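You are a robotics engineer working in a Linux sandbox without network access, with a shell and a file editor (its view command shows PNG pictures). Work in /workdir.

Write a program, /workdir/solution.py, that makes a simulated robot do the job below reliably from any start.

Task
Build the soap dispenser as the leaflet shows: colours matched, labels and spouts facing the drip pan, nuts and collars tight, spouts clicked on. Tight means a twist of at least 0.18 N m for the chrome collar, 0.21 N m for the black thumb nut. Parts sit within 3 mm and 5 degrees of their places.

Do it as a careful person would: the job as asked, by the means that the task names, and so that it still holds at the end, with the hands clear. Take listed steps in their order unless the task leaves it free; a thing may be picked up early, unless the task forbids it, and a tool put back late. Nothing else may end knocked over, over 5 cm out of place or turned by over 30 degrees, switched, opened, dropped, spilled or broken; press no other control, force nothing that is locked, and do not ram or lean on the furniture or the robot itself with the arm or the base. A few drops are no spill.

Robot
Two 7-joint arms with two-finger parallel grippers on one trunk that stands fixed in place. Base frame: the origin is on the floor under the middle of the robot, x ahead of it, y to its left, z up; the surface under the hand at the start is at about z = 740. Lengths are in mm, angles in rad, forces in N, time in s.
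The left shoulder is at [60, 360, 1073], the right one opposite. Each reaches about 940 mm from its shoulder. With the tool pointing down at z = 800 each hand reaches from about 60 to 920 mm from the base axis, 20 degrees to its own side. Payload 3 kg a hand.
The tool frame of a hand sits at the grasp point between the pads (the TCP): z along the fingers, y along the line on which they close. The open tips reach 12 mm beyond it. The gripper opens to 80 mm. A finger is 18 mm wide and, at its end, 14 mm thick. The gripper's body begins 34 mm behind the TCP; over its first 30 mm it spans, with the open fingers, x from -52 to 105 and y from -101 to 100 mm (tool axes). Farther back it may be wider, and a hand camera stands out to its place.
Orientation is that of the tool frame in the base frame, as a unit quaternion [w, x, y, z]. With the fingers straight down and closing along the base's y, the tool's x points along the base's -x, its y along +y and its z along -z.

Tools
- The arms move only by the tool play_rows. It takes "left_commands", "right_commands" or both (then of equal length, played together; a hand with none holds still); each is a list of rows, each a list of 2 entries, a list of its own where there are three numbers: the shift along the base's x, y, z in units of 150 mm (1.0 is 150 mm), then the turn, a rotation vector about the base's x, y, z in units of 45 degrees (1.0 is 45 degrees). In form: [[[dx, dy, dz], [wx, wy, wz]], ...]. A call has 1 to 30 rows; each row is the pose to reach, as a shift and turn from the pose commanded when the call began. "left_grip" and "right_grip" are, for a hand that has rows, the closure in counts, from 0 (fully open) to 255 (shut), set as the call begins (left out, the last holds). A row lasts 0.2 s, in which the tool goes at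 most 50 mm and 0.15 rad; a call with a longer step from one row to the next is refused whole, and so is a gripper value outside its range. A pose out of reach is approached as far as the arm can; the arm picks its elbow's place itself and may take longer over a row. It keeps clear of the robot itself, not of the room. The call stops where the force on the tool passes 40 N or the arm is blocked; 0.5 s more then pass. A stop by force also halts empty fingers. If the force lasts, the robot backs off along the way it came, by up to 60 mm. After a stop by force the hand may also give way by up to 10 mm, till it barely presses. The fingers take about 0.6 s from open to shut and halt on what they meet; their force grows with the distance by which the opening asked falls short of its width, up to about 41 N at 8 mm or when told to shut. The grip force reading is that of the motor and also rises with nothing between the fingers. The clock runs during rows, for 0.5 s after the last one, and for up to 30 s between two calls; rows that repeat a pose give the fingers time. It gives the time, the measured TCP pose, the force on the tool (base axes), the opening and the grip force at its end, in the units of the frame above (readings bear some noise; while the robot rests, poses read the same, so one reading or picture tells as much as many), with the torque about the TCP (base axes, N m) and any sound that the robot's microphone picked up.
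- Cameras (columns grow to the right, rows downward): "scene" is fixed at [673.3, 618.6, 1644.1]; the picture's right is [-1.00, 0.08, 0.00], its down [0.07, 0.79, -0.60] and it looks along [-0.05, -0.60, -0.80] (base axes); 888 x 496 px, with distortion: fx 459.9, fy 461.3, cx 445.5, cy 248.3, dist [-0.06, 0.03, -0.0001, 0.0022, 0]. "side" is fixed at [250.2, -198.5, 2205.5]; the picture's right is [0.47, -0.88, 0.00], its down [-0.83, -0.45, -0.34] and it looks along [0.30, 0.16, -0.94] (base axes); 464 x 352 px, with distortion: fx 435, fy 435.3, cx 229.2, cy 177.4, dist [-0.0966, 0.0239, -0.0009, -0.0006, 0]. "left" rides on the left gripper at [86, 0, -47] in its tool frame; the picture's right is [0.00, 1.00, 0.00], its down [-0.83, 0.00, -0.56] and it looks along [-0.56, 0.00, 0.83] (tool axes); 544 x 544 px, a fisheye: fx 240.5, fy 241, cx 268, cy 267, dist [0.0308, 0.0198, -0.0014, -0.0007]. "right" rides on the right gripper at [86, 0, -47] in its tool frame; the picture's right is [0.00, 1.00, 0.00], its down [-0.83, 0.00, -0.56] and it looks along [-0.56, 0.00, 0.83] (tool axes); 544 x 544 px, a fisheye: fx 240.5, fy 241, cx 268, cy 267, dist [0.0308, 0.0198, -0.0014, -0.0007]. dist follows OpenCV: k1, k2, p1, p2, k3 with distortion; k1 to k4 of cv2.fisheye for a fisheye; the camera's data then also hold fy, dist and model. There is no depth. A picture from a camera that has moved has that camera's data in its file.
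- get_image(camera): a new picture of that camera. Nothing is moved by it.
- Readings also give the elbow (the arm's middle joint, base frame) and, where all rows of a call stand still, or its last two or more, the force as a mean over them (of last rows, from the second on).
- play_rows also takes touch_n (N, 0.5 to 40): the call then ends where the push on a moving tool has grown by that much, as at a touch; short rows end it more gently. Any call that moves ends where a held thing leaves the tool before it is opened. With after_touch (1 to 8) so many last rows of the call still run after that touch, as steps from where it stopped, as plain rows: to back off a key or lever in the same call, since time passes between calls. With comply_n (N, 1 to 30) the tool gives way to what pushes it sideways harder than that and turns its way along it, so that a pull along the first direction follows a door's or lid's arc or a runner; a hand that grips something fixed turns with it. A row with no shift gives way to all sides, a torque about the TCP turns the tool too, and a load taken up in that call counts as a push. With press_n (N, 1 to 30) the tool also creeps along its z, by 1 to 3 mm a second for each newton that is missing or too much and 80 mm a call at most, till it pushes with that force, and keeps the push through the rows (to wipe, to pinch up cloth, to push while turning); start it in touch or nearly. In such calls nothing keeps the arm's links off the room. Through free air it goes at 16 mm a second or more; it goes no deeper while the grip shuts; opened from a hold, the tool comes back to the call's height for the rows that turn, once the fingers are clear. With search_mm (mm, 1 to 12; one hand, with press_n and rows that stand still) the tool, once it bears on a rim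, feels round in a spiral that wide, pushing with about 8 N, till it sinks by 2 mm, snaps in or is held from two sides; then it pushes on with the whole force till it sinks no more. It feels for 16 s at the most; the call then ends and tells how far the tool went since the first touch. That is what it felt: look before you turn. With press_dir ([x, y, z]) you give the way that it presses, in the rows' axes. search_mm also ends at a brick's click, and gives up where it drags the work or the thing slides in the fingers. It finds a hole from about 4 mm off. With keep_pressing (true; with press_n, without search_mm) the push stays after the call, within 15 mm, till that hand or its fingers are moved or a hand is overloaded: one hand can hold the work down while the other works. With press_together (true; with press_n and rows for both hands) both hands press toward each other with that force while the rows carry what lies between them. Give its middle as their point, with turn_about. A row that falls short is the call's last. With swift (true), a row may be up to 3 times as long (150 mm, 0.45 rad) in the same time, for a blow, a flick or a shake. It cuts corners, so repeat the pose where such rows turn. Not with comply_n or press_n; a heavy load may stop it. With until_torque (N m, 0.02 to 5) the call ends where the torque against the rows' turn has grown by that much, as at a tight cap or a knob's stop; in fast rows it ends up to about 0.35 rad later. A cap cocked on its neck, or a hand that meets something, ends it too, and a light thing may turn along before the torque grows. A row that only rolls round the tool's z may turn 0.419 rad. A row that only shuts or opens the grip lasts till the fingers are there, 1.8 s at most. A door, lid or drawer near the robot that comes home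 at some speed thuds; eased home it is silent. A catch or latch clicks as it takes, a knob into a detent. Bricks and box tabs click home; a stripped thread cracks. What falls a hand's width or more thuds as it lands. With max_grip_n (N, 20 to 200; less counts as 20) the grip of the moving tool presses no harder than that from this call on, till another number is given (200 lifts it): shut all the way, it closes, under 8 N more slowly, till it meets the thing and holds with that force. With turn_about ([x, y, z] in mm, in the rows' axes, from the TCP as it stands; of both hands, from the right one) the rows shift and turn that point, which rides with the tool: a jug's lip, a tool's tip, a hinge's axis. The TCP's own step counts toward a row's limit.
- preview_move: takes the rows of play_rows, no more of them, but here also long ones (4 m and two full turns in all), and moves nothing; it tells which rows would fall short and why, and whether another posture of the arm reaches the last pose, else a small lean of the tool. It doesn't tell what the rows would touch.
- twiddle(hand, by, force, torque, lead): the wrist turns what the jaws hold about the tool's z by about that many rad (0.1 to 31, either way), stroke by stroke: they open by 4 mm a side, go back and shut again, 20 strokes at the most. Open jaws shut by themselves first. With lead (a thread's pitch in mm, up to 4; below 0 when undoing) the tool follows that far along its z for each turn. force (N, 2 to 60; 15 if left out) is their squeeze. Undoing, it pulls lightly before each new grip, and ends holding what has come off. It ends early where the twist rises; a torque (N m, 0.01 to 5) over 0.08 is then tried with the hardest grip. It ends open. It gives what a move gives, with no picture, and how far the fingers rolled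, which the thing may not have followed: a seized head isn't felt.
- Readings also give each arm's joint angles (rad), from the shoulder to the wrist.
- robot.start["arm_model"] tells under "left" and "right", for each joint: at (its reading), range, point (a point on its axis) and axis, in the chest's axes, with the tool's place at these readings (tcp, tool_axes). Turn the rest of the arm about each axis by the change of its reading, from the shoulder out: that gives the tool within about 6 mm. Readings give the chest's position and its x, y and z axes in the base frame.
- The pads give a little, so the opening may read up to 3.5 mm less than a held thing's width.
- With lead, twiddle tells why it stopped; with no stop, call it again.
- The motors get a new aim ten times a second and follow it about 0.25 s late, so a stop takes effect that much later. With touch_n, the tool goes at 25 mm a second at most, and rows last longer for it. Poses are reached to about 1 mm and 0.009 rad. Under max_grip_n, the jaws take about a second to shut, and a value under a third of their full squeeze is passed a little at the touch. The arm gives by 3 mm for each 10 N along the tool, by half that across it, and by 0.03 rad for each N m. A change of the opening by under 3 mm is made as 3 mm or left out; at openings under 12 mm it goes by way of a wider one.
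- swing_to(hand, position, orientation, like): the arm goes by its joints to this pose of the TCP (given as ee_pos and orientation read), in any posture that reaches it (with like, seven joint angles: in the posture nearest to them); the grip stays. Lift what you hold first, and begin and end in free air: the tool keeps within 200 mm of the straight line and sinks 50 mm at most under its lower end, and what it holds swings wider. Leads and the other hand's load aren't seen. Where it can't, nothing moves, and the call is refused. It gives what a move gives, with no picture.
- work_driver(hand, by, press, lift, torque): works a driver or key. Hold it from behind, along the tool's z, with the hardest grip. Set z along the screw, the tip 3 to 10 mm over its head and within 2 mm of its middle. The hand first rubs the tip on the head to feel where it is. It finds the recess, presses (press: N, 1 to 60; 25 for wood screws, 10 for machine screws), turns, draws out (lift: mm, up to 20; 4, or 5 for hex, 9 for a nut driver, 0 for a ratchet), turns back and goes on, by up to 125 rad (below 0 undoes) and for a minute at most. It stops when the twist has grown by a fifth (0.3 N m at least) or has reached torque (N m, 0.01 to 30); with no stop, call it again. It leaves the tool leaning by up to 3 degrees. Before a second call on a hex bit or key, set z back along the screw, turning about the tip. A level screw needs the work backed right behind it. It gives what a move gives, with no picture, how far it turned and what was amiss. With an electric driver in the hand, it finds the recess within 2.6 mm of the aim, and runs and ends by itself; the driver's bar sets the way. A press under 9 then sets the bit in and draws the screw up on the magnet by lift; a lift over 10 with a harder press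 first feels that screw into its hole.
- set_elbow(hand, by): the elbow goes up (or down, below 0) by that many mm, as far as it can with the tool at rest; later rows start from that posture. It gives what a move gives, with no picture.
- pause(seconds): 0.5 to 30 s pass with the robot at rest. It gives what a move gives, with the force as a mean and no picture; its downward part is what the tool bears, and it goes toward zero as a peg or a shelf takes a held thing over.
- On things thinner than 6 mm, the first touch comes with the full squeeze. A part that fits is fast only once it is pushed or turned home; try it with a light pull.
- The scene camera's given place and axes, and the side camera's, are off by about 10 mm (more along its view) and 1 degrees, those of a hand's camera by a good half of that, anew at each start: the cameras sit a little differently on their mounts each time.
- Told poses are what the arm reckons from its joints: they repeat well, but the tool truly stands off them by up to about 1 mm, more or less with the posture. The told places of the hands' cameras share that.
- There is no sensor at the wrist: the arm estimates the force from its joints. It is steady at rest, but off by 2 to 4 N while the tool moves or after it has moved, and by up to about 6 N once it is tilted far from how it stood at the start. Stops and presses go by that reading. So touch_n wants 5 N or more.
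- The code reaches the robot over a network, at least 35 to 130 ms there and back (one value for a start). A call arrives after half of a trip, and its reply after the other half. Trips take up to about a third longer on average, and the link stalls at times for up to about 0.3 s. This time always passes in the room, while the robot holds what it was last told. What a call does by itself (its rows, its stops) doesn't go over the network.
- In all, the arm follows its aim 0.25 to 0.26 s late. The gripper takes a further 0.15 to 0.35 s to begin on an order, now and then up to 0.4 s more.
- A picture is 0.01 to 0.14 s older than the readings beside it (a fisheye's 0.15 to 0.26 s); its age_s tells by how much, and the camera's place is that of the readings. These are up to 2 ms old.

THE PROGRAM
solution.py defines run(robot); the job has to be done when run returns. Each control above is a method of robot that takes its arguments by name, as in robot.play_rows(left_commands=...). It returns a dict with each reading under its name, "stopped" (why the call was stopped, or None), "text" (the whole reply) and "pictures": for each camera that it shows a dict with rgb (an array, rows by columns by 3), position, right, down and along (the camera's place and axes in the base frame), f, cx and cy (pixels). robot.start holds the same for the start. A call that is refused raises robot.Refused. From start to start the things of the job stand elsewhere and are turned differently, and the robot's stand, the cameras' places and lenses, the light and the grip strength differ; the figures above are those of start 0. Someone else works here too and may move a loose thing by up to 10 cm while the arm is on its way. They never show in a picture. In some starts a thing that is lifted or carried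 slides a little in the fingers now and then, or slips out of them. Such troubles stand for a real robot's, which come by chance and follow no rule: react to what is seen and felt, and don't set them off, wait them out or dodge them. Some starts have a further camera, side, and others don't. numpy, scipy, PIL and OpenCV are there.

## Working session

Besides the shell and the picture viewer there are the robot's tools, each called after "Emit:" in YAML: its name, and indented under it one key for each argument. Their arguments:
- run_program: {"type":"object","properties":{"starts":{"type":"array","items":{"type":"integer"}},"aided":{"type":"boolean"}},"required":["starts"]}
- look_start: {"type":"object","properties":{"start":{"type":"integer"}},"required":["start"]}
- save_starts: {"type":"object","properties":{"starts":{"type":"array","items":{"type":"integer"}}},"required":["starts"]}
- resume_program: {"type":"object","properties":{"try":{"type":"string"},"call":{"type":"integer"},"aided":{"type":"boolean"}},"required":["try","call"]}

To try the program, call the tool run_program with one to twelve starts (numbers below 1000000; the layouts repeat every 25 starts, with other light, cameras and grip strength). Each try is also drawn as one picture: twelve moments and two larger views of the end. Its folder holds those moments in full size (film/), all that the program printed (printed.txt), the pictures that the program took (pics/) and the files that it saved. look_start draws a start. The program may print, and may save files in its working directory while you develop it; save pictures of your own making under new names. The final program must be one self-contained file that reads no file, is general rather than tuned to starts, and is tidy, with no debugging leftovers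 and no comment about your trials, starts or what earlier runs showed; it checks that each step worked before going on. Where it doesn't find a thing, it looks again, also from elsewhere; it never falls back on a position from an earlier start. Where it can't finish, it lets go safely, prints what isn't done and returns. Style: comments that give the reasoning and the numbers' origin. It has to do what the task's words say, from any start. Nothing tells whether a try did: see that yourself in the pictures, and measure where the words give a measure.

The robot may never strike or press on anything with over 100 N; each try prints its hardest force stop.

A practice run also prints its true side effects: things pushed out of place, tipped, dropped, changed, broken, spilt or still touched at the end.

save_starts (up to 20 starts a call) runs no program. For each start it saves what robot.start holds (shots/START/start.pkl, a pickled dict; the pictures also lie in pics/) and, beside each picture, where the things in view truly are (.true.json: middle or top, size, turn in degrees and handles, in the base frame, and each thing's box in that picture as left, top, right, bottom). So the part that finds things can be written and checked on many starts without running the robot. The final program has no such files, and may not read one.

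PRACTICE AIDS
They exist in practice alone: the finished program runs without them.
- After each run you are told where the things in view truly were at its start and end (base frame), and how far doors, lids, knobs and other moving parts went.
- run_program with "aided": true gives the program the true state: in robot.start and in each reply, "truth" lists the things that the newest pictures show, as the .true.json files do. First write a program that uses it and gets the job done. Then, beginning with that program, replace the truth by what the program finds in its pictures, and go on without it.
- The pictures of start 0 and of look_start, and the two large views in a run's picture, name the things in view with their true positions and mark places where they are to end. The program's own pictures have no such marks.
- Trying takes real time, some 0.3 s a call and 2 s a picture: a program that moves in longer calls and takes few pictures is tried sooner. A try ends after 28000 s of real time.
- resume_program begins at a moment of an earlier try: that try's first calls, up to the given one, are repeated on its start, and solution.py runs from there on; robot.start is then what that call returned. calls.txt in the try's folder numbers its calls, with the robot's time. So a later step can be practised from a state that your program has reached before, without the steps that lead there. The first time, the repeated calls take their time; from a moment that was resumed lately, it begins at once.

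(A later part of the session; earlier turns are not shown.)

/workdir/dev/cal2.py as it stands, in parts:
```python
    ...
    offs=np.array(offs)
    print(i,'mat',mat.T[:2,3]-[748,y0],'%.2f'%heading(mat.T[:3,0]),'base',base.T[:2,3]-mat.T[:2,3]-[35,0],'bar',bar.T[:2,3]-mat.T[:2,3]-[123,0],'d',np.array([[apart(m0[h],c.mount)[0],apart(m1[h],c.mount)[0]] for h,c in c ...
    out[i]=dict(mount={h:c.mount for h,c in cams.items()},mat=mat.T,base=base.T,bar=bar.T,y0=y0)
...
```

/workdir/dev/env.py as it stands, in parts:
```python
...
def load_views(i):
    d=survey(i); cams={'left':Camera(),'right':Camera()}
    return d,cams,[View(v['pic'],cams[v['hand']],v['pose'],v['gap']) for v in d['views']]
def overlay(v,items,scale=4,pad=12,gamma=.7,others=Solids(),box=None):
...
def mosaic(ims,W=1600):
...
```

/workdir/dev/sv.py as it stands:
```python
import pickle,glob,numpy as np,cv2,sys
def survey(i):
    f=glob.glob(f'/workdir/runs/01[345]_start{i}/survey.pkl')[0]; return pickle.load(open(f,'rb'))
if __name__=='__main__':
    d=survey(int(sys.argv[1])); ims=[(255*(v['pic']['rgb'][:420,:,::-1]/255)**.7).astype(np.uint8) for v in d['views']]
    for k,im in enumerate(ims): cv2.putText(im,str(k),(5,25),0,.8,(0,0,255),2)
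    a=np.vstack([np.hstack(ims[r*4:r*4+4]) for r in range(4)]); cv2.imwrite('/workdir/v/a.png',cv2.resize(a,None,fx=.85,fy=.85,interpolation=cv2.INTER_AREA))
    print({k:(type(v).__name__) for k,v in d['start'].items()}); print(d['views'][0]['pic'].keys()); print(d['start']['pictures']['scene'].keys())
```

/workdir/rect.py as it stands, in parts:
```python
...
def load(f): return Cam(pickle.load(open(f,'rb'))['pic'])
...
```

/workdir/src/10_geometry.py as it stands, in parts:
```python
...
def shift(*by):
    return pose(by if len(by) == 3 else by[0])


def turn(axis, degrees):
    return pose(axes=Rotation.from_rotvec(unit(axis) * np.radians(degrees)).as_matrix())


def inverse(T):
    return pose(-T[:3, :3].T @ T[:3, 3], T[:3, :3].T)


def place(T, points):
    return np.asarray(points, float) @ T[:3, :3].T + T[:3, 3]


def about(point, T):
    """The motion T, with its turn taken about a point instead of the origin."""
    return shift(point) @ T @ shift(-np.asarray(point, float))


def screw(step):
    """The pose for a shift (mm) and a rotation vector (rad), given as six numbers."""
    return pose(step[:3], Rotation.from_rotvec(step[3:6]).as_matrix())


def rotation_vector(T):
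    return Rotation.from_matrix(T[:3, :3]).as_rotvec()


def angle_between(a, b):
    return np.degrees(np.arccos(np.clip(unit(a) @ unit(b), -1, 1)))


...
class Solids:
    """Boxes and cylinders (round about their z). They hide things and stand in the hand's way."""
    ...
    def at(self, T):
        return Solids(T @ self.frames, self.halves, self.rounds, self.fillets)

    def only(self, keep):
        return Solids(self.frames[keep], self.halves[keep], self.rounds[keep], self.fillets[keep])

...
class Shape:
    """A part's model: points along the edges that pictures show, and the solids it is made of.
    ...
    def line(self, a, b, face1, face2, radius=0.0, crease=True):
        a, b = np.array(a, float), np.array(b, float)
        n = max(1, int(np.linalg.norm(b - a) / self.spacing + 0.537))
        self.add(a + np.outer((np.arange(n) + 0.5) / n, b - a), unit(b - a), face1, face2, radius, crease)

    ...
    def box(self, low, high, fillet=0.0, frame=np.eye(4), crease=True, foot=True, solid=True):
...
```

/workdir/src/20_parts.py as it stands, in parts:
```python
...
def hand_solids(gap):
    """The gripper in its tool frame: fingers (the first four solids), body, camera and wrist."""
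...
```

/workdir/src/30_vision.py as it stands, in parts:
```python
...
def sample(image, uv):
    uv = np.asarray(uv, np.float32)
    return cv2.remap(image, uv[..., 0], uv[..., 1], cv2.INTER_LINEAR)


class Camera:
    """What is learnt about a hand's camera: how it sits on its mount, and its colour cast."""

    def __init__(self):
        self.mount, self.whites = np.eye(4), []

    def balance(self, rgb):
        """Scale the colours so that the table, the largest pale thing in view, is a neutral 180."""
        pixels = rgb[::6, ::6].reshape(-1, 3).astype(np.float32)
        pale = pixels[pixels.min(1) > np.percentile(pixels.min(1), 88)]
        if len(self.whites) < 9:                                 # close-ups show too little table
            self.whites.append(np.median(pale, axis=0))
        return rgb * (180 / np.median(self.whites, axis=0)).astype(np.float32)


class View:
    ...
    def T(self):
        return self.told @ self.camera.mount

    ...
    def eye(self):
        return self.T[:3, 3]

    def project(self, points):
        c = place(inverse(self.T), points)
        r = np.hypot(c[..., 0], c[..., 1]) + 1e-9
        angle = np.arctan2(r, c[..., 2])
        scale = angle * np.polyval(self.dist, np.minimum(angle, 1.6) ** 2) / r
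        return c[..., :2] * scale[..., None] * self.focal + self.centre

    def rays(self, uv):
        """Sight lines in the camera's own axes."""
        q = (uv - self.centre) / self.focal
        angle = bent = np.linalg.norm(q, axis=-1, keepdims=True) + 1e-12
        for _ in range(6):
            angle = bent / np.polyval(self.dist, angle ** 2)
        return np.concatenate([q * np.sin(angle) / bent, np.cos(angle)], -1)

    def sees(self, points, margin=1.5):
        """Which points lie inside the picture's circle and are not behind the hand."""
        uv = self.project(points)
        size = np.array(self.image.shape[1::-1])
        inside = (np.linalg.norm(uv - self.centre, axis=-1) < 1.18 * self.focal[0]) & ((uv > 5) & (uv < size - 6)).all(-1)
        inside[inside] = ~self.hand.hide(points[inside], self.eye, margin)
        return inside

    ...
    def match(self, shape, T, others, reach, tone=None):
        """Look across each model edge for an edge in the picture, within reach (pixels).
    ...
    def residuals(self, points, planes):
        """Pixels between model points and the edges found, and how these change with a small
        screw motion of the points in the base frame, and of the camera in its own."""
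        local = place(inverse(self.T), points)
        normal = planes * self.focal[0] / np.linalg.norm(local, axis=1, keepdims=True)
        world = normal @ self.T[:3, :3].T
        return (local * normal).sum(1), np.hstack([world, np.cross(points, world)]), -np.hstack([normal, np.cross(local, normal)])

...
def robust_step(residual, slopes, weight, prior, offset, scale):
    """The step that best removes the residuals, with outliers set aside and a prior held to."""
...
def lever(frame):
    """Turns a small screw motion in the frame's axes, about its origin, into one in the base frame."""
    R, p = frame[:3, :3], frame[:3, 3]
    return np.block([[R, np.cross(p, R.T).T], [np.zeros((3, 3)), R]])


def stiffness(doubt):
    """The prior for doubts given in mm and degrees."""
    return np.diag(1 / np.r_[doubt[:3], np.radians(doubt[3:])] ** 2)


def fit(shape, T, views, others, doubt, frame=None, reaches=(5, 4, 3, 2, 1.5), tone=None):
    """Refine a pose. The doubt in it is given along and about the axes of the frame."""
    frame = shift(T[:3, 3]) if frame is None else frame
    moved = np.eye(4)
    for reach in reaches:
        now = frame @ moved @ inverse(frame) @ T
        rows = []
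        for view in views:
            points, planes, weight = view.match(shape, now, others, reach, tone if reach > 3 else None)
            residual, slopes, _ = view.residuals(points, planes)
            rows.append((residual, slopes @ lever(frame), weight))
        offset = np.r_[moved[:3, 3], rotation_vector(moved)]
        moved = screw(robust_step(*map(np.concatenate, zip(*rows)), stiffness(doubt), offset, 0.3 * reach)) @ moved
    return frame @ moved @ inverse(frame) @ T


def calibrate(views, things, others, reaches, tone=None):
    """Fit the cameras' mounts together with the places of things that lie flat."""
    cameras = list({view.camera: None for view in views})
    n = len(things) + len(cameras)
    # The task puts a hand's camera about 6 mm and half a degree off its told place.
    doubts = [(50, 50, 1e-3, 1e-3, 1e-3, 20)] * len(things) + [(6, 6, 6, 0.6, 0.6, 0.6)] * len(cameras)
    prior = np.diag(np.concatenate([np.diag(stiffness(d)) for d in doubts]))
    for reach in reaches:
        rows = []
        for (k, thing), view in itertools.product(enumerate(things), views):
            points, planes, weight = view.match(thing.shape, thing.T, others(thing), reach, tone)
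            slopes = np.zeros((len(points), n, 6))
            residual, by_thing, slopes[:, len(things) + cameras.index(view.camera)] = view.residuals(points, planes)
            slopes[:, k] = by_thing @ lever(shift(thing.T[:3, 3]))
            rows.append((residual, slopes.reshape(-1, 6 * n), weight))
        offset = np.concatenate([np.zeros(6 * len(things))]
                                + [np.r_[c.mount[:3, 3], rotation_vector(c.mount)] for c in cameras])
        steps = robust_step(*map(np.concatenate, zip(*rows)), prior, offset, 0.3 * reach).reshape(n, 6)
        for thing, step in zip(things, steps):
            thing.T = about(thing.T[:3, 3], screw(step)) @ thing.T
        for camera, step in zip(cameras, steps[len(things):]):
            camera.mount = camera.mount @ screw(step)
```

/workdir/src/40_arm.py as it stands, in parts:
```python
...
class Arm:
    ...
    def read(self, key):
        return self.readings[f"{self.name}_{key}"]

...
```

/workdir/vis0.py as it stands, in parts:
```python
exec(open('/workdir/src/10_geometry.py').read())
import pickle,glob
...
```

```bash
cd /workdir && python - <<'E'
s=open('src/30_vision.py').read()
s=s.replace('''    """What is learnt about a hand's camera: how it sits on its mount, and its colour cast."""

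    def __init__(self):
        self.mount, self.whites = np.eye(4), []
''','''    """What is learnt about a hand's camera: how it sits on its mount, how far its arm stands off
    the told poses, and its colour cast."""

    def __init__(self):
        self.mount, self.drift, self.whites = np.eye(4), np.eye(4), []
''')
s=s.replace("return self.told @ self.camera.mount","return self.camera.drift @ self.told @ self.camera.mount")
old=s[s.index("def calibrate("):]
new='''def calibrate(views, things, others, reaches, tone=None):
    """Fit the cameras' mounts and the arms' drifts together with the places of things that lie flat."""
    cameras = list({view.camera: None for view in views})
    n, m = len(things), len(cameras)
    # The task puts a hand's camera about 6 mm and half a degree off, and the tool 1 mm.
    doubts = [(50, 50, 1e-3, 1e-3, 1e-3, 20)] * n + [(3, 3, 3, 0.3, 0.3, 0.3)] * m + [(0.3, 0.3, 0.3, 0.02, 0.02, 0.02)] * m
    prior = np.diag(np.concatenate([np.diag(stiffness(d)) for d in doubts]))
    middle = shift(things[0].T[:3, 3])
    for reach in reaches:
        rows = []
        for (k, thing), view in itertools.product(enumerate(things), views):
            points, planes, weight = view.match(thing.shape, thing.T, others(thing), reach, tone)
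            slopes, c = np.zeros((len(points), n + 2 * m, 6)), cameras.index(view.camera)
            residual, by_motion, slopes[:, n + c] = view.residuals(points, planes)
            slopes[:, k], slopes[:, n + m + c] = by_motion @ lever(shift(thing.T[:3, 3])), -by_motion @ lever(middle)
            rows.append((residual, slopes.reshape(-1, 6 * len(doubts)), weight))
        so_far = [np.eye(4)] * n + [c.mount for c in cameras] + [inverse(middle) @ c.drift @ middle for c in cameras]
        steps = robust_step(*map(np.concatenate, zip(*rows)), prior, np.concatenate([unscrew(T) for T in so_far]), 0.3 * reach)
        steps = [screw(step) for step in steps.reshape(-1, 6)]
        for thing, step in zip(things, steps):
            thing.T = about(thing.T[:3, 3], step) @ thing.T
        for c, camera in enumerate(cameras):
            camera.mount = camera.mount @ steps[n + c]
            camera.drift = about(middle[:3, 3], steps[n + m + c]) @ camera.drift
'''
s=s.replace(old,new).replace('''        offset = np.r_[moved[:3, 3], rotation_vector(moved)]
''','').replace("stiffness(doubt), offset, 0.3","stiffness(doubt), unscrew(moved), 0.3")
open('src/30_vision.py','w').write(s)
s=open('src/10_geometry.py').read()
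s=s.replace('''def angle_between(''','''def unscrew(T):
    return np.r_[T[:3, 3], rotation_vector(T)]


def angle_between(''')
open('src/10_geometry.py','w').write(s)
s=open('dev/cal2.py').read()
s=s.replace("offs[:8].mean(0)-offs[8:].mean(0))","unscrew(inverse(mat.T)@cams['left'].drift@mat.T)*[1,1,1,57,57,57],'he z',np.array([c.mount[2,3] for c in cams.values()]))").replace("y0=y0)","y0=y0,drift={h:c.drift for h,c in cams.items()})")
open('dev/cal2.py','w').write(s)
E
OMP_NUM_THREADS=1 python dev/cal2.py
```

```text
0 mat [0.28 1.17] 0.02 base [0.46 0.15] bar [ 0.16 -0.02] d [1.   0.06 1.26 0.17] offs [0.18 0.4  0.46] [-0.47 -0.3  -0.05  0.    0.   -0.01] he z [-0.13 -7.  ]
1 mat [-1.46 -0.17] 0.06 base [ 0.59 -0.54] bar [-0.06 -0.92] d [1.8  0.11 3.02 0.23] offs [0.26 0.45 0.66] [0.87 0.51 0.28 0.   0.   0.  ] he z [-1.04  3.35]
2 mat [-0.82  1.75] 0.08 base [ 0.49 -0.38] bar [ 0.09 -0.56] d [1.   0.09 1.45 0.09] offs [0.17 0.22 0.49] [ 0.3  -0.26  0.31  0.01  0.   -0.  ] he z [1.8  3.08]
3 mat [-0.56  1.4 ] 0.06 base [0.78 0.05] bar [ 0.21 -0.15] d [1.27 0.13 1.57 0.17] offs [0.27 0.36 0.35] [ 0.03 -0.64  0.37  0.01 -0.   -0.01] he z [-15.12  -2.9 ]
4 mat [ 0.01 -1.18] 0.01 base [0.69 0.08] bar [ 0.26 -0.11] d [1.7  0.05 1.36 0.13] offs [0.18 0.5  0.45] [-0.28  0.89 -0.01  0.01  0.    0.  ] he z [-0.73 -2.32]
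5 mat [-0.81  0.94] 0.11 base [ 0.38 -0.09] bar [ 0.23 -0.27] d [0.96 0.31 0.64 0.13] offs [0.31 0.46 0.45] [ 0.16 -0.26  0.05  0.01  0.   -0.  ] he z [-0.01  5.32]
6 mat [0.29 1.25] -0.04 base [0.41 0.13] bar [-0.06  0.03] d [1.25 0.11 1.2  0.28] offs [0.29 0.37 0.5 ] [-0.17 -0.63  0.08 -0.    0.   -0.  ] he z [-7.29  5.97]
7 mat [ 0.24 -0.18] 0.05 base [ 0.74 -0.74] bar [ 0.37 -0.83] d [1.18 0.25 2.71 0.1 ] offs [0.27 0.55 0.48] [-0.51  0.95  0.06  0.    0.   -0.  ] he z [ 8.67 -8.4 ]
8 mat [0.56 1.42] 0.11 base [0.47 0.02] bar [ 0.23 -0.09] d [0.74 0.2  1.16 0.08] offs [0.28 0.43 0.57] [ 0.26 -0.81  0.23  0.    0.   -0.01] he z [-7.24  0.74]
9 mat [ 0.02 -0.04] 0.11 base [ 0.72 -0.74] bar [ 0.28 -0.6 ] d [2.17 0.27 1.79 0.12] offs [0.35 0.5  0.58] [-0.52  0.84 -0.07 -0.    0.   -0.  ] he z [ 2.56 -0.69]
10 mat [0.73 1.63] 0.03 base [0.9  0.16] bar [ 0.31 -0.56] d [1.32 0.17 1.86 0.2 ] offs [0.39 0.62 0.51] [-1.02 -0.66 -0.09 -0.    0.   -0.01] he z [-7.58 -2.28]
11 mat [-1.28  1.2 ] 0.15 base [ 0.89 -0.2 ] bar [ 0.37 -0.21] d [0.74 0.16 2.02 0.15] offs [0.2  0.39 0.65] [ 0.64  0.    0.26 -0.   -0.   -0.01] he z [-9.37 -3.55]
12 mat [0.73 2.15] 0.01 base [ 0.39 -0.08] bar [ 0.11 -0.2 ] d [0.82 0.12 1.57 0.21] offs [0.27 0.39 0.48] [-0.47 -0.33 -0.21 -0.    0.   -0.01] he z [ 2.79 -6.57]
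13 mat [ 0.65 -1.55] -0.03 base [0.8  1.04] bar [0.42 0.64] d [1.22 0.39 2.1  0.15] offs [0.37 0.55 0.54] [-0.16  0.9   0.06  0.    0.   -0.  ] he z [-2.69 -0.19]
14 mat [ 0.65 -0.02] -0.03 base [ 0.43 -0.31] bar [-0.03 -0.52] d [0.99 0.26 2.03 0.09] offs [0.23 0.36 0.41] [-0.41  0.7   0.16  0.    0.   -0.  ] he z [ 8.92 -7.16]
15 mat [0.12 0.18] 0.04 base [0.7  0.08] bar [ 0.34 -0.3 ] d [1.   0.13 1.75 0.18] offs [0.22 0.46 0.54] [-0.33  0.26 -0.    0.01 -0.01 -0.01] he z [ 8.82 -3.09]
16 mat [ 0.71 -1.  ] -0.05 base [ 0.49 -0.42] bar [ 0.11 -0.55] d [1.42 0.33 1.42 0.12] offs [0.33 0.51 0.49] [-0.49  0.46  0.03  0.01 -0.   -0.  ] he z [ 10.95 -10.24]
17 mat [ 0.57 -0.22] 0.04 base [ 0.7  -0.37] bar [ 0.35 -0.37] d [1.55 0.21 1.73 0.2 ] offs [0.23 0.62 0.43] [-0.51  0.34 -0.21  0.01 -0.   -0.  ] he z [10.03 -0.22]
18 mat [ 0.   -0.35] -0.03 base [ 0.8  -0.51] bar [ 0.  -0.8] d [1.82 0.19 1.88 0.28] offs [0.21 0.49 0.52] [-0.19  0.59  0.37  0.    0.   -0.  ] he z [-7.41 12.96]
19 mat [1.25 0.49] -0.00 base [0.77 0.27] bar [0.54 0.09] d [1.31 0.23 1.06 0.15] offs [0.25 0.42 0.57] [-0.88 -0.37 -0.19  0.01  0.   -0.01] he z [ 8.07 -4.18]
20 mat [1.34 0.87] -0.06 base [ 0.16 -0.81] bar [-0.13 -0.81] d [2.34 0.14 2.19 0.19] offs [0.16 0.6  0.56] [-0.57  0.49  0.19  0.    0.   -0.  ] he z [ 8.9  -6.46]
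21 mat [-0.46 -0.6 ] 0.07 base [0.62 0.08] bar [ 0.19 -0.12] d [1.24 0.21 1.05 0.08] offs [0.22 0.45 0.4 ] [-0.27  0.64  0.11  0.01  0.01 -0.01] he z [ 5.82 -8.51]
22 mat [ 0.65 -1.04] -0.03 base [ 0.44 -0.  ] bar [ 0.15 -0.11] d [0.83 0.12 1.72 0.13] offs [0.28 0.38 0.45] [-0.48  0.52 -0.13  0.01  0.   -0.  ] he z [8.35 1.82]
23 mat [1.88 0.48] -0.09 base [ 0.42 -0.54] bar [ 0.26 -0.72] d [1.65 0.13 2.1  0.1 ] offs [0.28 0.55 0.66] [-0.66  0.46  0.08  0.    0.   -0.  ] he z [-8.28 -1.22]
24 mat [-0.94 -0.12] 0.19 base [ 0.68 -0.11] bar [ 0.06 -0.25] d [0.85 0.11 2.19 0.22] offs [0.43 0.34 0.35] [ 0.4   0.14  0.16  0.01  0.   -0.  ] he z [  5.61 -12.05]
```

```bash
cd /workdir && cat >> dev/env.py <<'E'
def calibrated(i):
    d,cams,V=load_views(i); c=pickle.load(open('/workdir/dev/cal.pkl','rb'))[i]
    for h in cams: cams[h].mount,cams[h].drift=c['mount'][h],c['drift'][h]
    for v,e in zip(V,d['views']): v.hand=hand_solids(e['gap']).only(slice(0,5)).at(v.camera.drift@e['pose'])
    return d,c,V
E
cat > dev/f1.py <<'E'
exec(open('/workdir/dev/env.py').read())
ims=[];acc={1:[],-1:[]}
for i in range(25):
    d,c,V=calibrated(i)
    for k0 in (0,8):
        for s in(1,-1):
            xs=np.arange(-25,25,.2); zs=np.arange(25,-45,-.2); A,B=np.meshgrid(xs,zs); P=np.stack([A,0*A+s*40,B],-1)
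            im=np.mean([sample(V[k].image,V[k].project(place(V[k].camera.drift@d['views'][k]['pose'],P))) for k in range(k0,k0+8)],0)
            acc[s].append(im)
g=lambda im:(255*np.clip(im/200,0,1)**.5).astype(np.uint8)[...,::-1].copy()
def mark(im):
    for x in(-9,9): cv2.line(im,(int((x+25)*5),int((25-12.25)*5)),(int((x+25)*5),int((25+5.6)*5)),(0,0,255),1)
    for z in(12.25,-5.6): cv2.line(im,(80,int((25-z)*5)),(170,int((25-z)*5)),(0,0,255),1)
    return im
pickle.dump(acc,open('dev/fing.pkl','wb'))
a=[mark(g(np.mean(acc[s],0))) for s in(1,-1)]+[mark(g(acc[1][k])) for k in range(0,20,2)]
d,c,V=calibrated(3); v=V[0]; im=g(v.image); uv=np.stack(np.meshgrid(np.arange(0,544,3.),np.arange(250,544,3.)),-1).reshape(-1,2); P=place(v.T,v.rays(uv)*250); m=v.sees(P)
for p in uv[~m]: im[int(p[1]),int(p[0])]=(0,0,255)
cv2.imwrite('v/a.png',mosaic(a+[cv2.resize(im[250:],None,fx=2,fy=2)],1540))
E
python dev/f1.py
```

```text
(no output)
```

View /workdir/v/a.png

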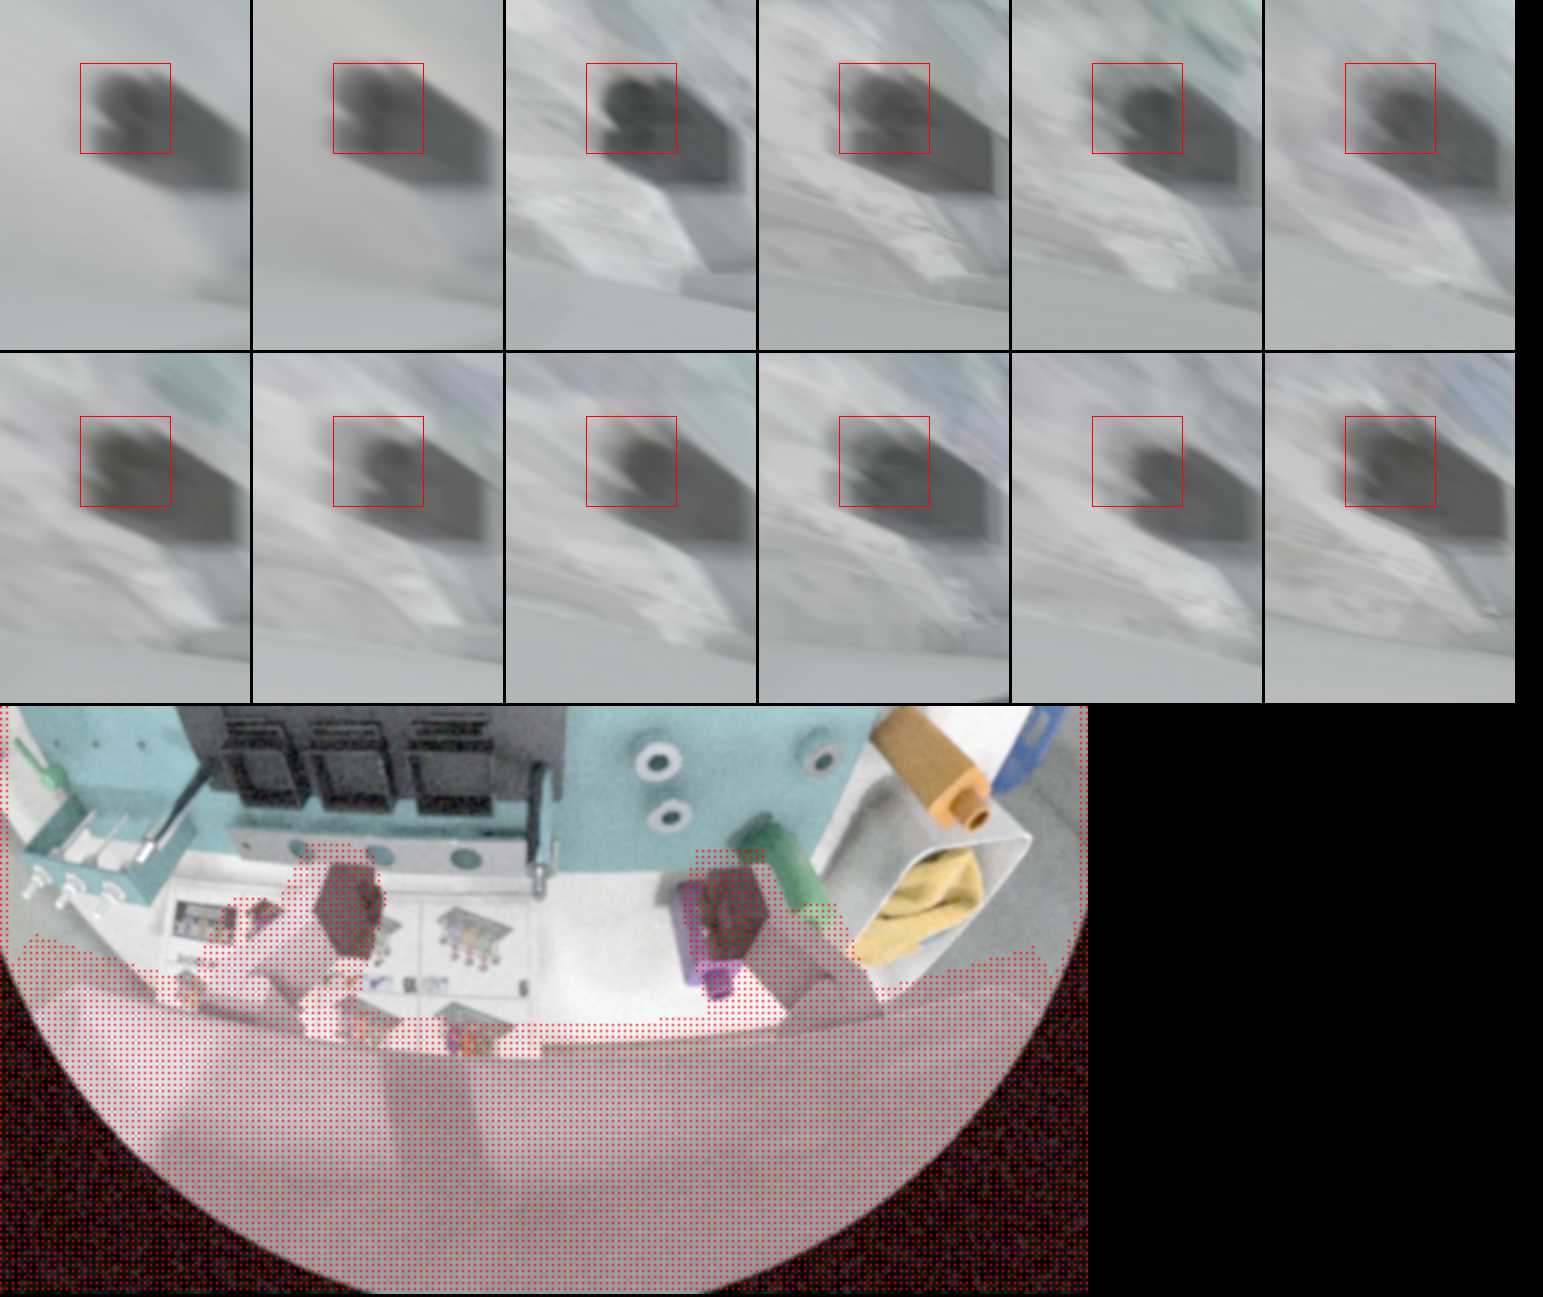

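```bash
cd /workdir && cat > dev/f2.py <<'E'
exec(open('/workdir/dev/env.py').read())
cs=[]
for i in range(25):
    d,c,V=calibrated(i)
    for k0 in (0,8):
        v=V[k0]; v.image=np.mean([V[k].image for k in range(k0,k0+8)],0); v.hand=Solids(); v.tones=None; v.grain=1.5
        cs.append((v,v.camera.drift@d['views'][k0]['pose'],np.mean([d['views'][k]['gap'] for k in range(k0,k0+8)])))
pickle.dump(cs[:50],open('dev/fing.pkl','wb'))
ims=[]
for v,T,g in cs[:16:2]:
    s=Shape(1.5)
    for F in(np.eye(4),turn(Z,180)): s.box((-9,40,-7),(9,54.5,12.25),0,F)
    ims.append(overlay(v,[(s,T)],5,gamma=.5,box=(350,315,420,395)))
    ims.append(overlay(v,[(s,T)],5,gamma=.5,box=(125,315,200,395)))
cv2.imwrite('v/a.png',mosaic(ims,1500)); print([round(g,1) for _,_,g in cs[:10]])
E
python dev/f2.py
```

```text
[np.float64(80.0), np.float64(80.0), np.float64(80.0), np.float64(80.0), np.float64(80.0), np.float64(80.0), np.float64(79.9), np.float64(79.9), np.float64(80.1), np.float64(80.1)]
```

View /workdir/v/a.png

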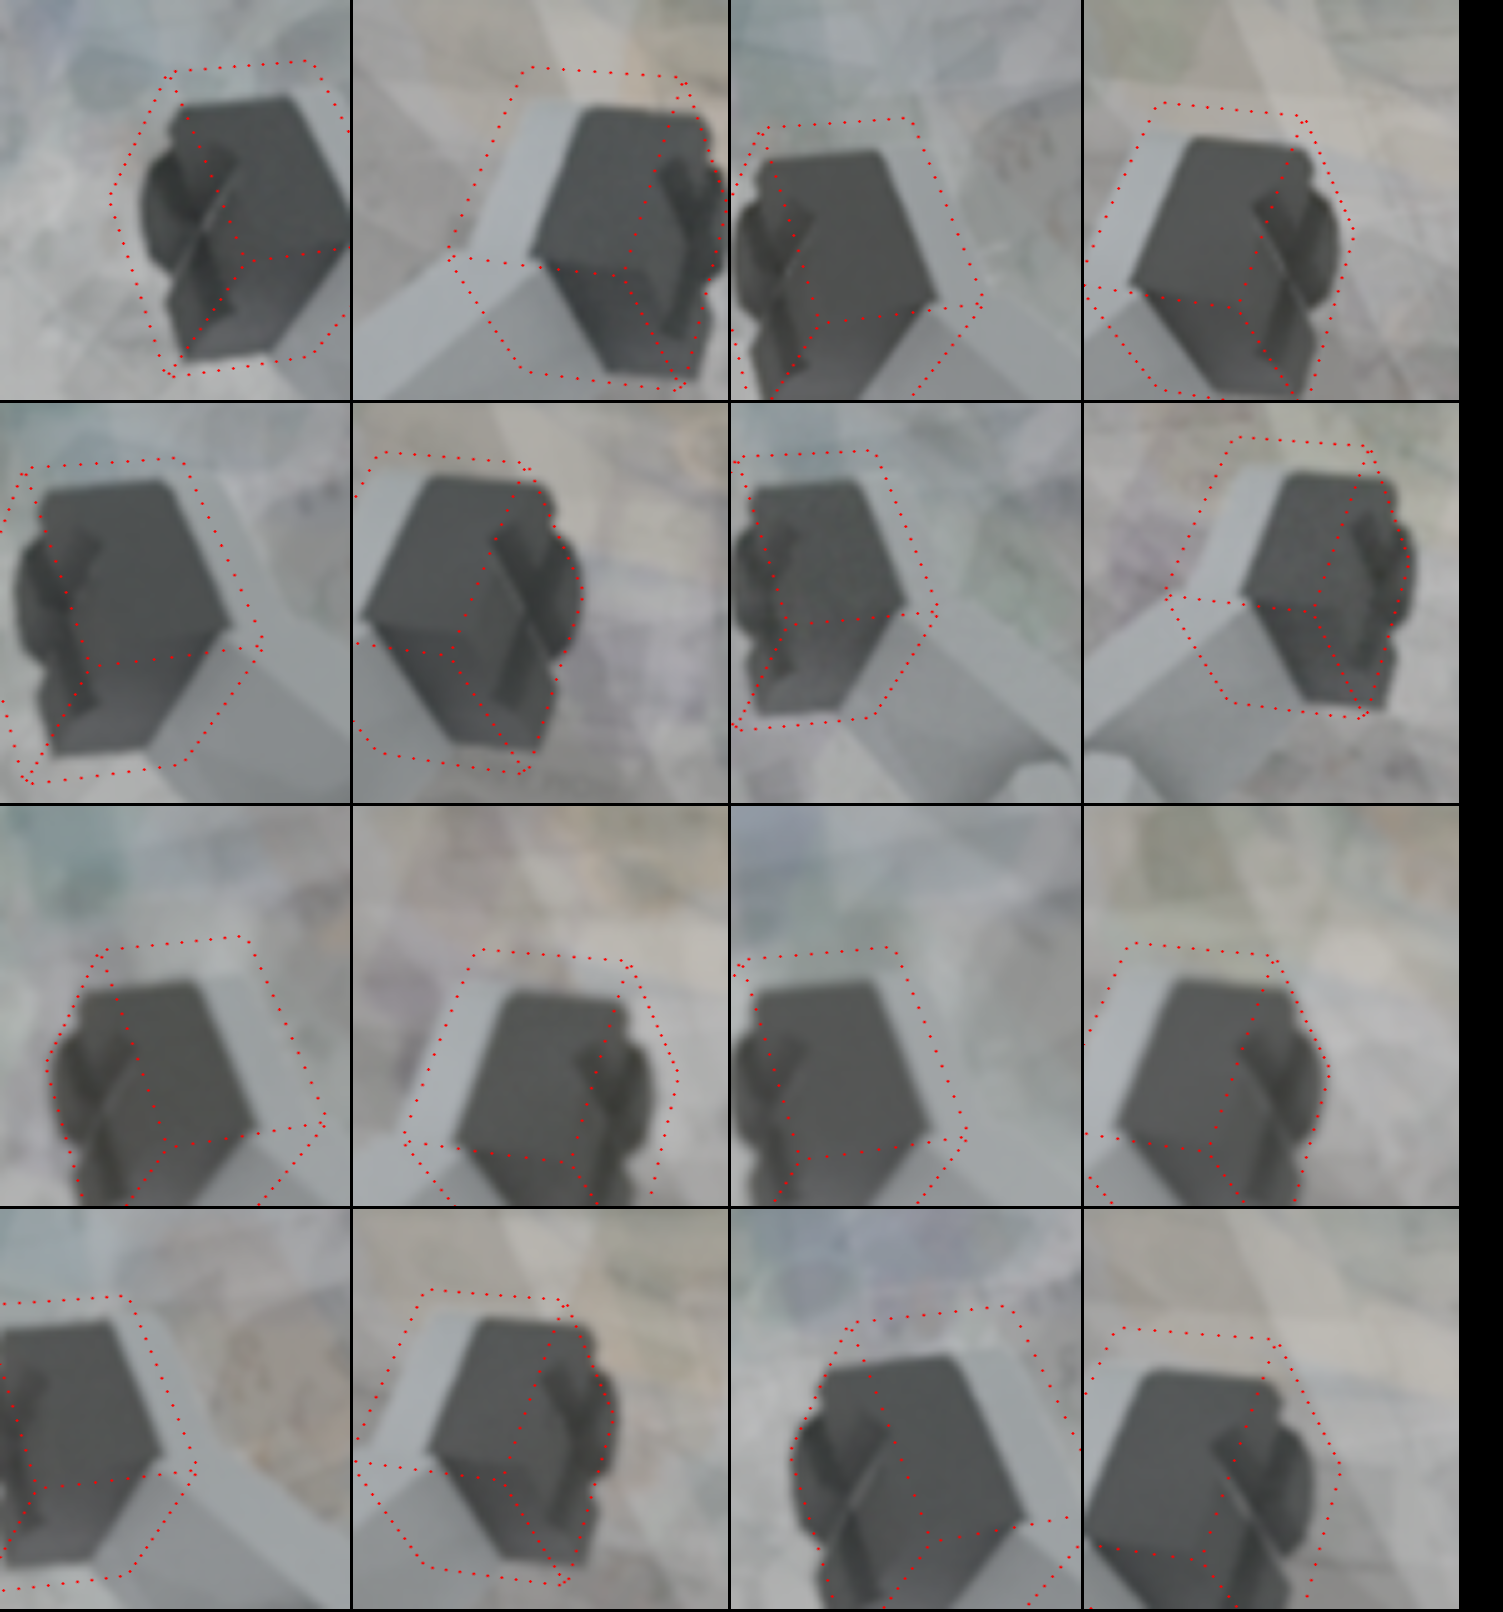

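```bash
cd /workdir && cat > dev/f3.py <<'E'
exec(open('/workdir/dev/env.py').read())
cs=pickle.load(open('dev/fing.pkl','rb'))
def pad(x0,x1,yo,z0,z1):
    s=Shape(1.)
    for k in(1,-1):
        s.line((x1,k*43,z1),(x1,k*(yo-1),z1),X,Z); s.line((x1,k*yo,z0+1),(x1,k*yo,z1-1),X,k*Y*.3-Z*0-X)
        s.line((x0+1,k*yo,z0),(x1-1,k*yo,z0),-Z,Z+k*Y*.3); s.line((x0,k*43,z0),(x0,k*(yo-1),z0),-Z,-X)
    return s
p=np.array([-8.5,8.5,50.5,-7,10.]); off=np.zeros((50,3))
for reach in(6,5,4,3,2,2,2):
    rows=[]
    for c,(v,T,g) in enumerate(cs):
        sh=pad(*p); pts,pl,w=v.match(sh,T@shift(off[c]),Solids(),reach); r,s,_=v.residuals(pts,pl)
        loc=place(inverse(T@shift(off[c])),pts); n=s[:,:3]@T[:3,:3]; J=np.zeros((len(r),155))
        J[:,0]=n[:,0]*np.isclose(loc[:,0],p[0],atol=.01);J[:,1]=n[:,0]*np.isclose(loc[:,0],p[1],atol=.01);J[:,2]=n[:,1]*np.sign(loc[:,1])*np.isclose(abs(loc[:,1]),p[2],atol=.01)
        J[:,3]=n[:,2]*np.isclose(loc[:,2],p[3],atol=.01);J[:,4]=n[:,2]*np.isclose(loc[:,2],p[4],atol=.01); J[:,5+3*c:8+3*c]=n; rows.append((r,J,w))
    r,J,w=map(np.concatenate,zip(*rows)); x=robust_step(r,J,w,np.diag([.01]*5+[.3]*150),np.r_[np.zeros(5),off.ravel()],reach*.3)
    p+=x[:5]; off+=x[5:].reshape(50,3); print(p,off.mean(0),off.std(0),np.median(abs(r+J@x)),len(r)/50)
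print(off[0::2].mean(0),off[1::2].mean(0)); print(np.hstack([off[0::2],off[1::2]]))
E
python dev/f3.py
```

```text
[ 13.19  28.07  37.34 -15.39  -4.8 ] [ 0.12  0.35 -0.12] [1.54 1.31 1.44] 0.17044583624590004 86.56
[ 23.13  35.43  32.64 -19.72 -10.28] [ 0.05  0.42 -0.01] [1.79 1.6  1.79] 0.1699033752475012 69.0
[ 25.22  37.03  31.64 -20.56 -11.43] [ 0.02  0.42 -0.02] [1.88 1.66 1.91] 0.243387952280801 65.92
[ 11.96  26.62  38.33 -14.84  -3.75] [-0.   0.4 -0. ] [1.32 1.28 1.19] 0.2471125986861109 66.4
[  1.71  18.34  43.64 -10.3    2.32] [ 0.    0.39 -0.  ] [0.99 1.06 0.78] 0.14065938333626526 61.54
[-2.47 15.28 45.61 -8.62  4.57] [ 0.01  0.38 -0.01] [0.91 1.02 0.72] 0.10255258250501109 55.14
[-2.69 15.09 45.72 -8.52  4.78] [ 0.01  0.38 -0.01] [0.91 1.01 0.72] 0.10257602865505591 60.98
[-0.01  0.2  -0.37] [0.03 0.56 0.35]
[[-0.56  1.07 -0.41 -0.53  0.98 -0.33]
 [ 1.15  0.39 -0.99  0.51  0.65  0.85]
 [ 0.93  2.09 -0.26  0.08  1.15  0.66]
 [ 0.44  2.1  -1.07 -0.29  1.47  0.  ]
 [-0.35 -1.13 -0.37  0.05  0.12 -0.09]
 [ 1.06  1.6  -0.66  0.25  0.87  0.01]
 [ 0.72  2.21 -0.13 -0.11  1.05  0.55]
 [-1.19 -1.1   0.1   0.17  0.43  0.12]
 [ 0.3   2.54 -0.61 -0.05  0.56  0.7 ]
 [ 0.27 -1.21  0.81 -0.17  0.64 -0.03]
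 [-0.81  1.21  0.12 -0.4   0.95  0.63]
 [ 2.16  0.68 -0.91  0.41  0.03  1.43]
 [-0.25  1.83  0.5   0.3   1.16  0.43]
 [-1.25 -0.92 -0.52 -0.03  0.45  1.17]
 [-2.03 -0.88 -0.23  0.14  0.69  0.19]
 [ 0.15 -0.83 -1.68  0.05  0.88  0.31]
 [ 0.68  1.16 -1.41  0.21  0.13 -0.4 ]
 [-1.76 -0.99  0.87  0.14 -0.26 -0.28]
 [-1.21 -0.95 -0.91 -0.98  0.7   0.8 ]
 [ 1.1  -1.41 -1.41 -0.37  0.07  0.34]
 [-1.91  0.3   0.55 -0.15  0.29  0.54]
 [ 0.71 -1.97  0.6  -0.04  0.28 -0.25]
 [-1.88 -0.69  0.01 -0.04 -0.02 -0.04]
 [ 2.04  0.77 -1.63  0.27  0.19  0.58]
 [ 1.27 -0.74  0.31  1.41  0.43  0.96]]
```

```bash
cd /workdir && sed -i 's/p=np.array(\[-8.5,8.5,50.5,-7,10.\])/p=np.array([-8.75,8.75,49.5,-6,9.])/; s/np.diag(\[.01\]\*5/np.diag([.01,1e6,.01,.01,.01]/; s/^print(off\[0::2\].mean.*$//' dev/f3.py && python dev/f3.py
```

```text
[-10.36   8.75  49.5   -5.11   9.32] [ 0.16  0.37 -0.05] [0.91 0.96 0.58] 0.14056174202388372 81.72
[-10.35   8.75  49.51  -5.14   9.31] [ 0.14  0.38 -0.02] [0.91 0.98 0.58] 0.13415598262209266 82.0
[-10.35   8.75  49.52  -5.14   9.32] [ 0.13  0.38 -0.02] [0.91 0.98 0.58] 0.12943632547471345 82.0
[-10.36   8.75  49.53  -5.13   9.32] [ 0.11  0.38 -0.02] [0.91 0.98 0.59] 0.12529466895038552 82.0
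[-10.39   8.75  49.55  -5.11   9.34] [ 0.08  0.38 -0.01] [0.91 0.98 0.59] 0.11957971998837057 82.0
[-10.39   8.75  49.55  -5.11   9.34] [ 0.08  0.38 -0.01] [0.91 0.98 0.59] 0.12072924556102843 82.0
[-10.39   8.75  49.55  -5.11   9.35] [ 0.08  0.38 -0.01] [0.91 0.98 0.59] 0.11859959218343571 82.0
```

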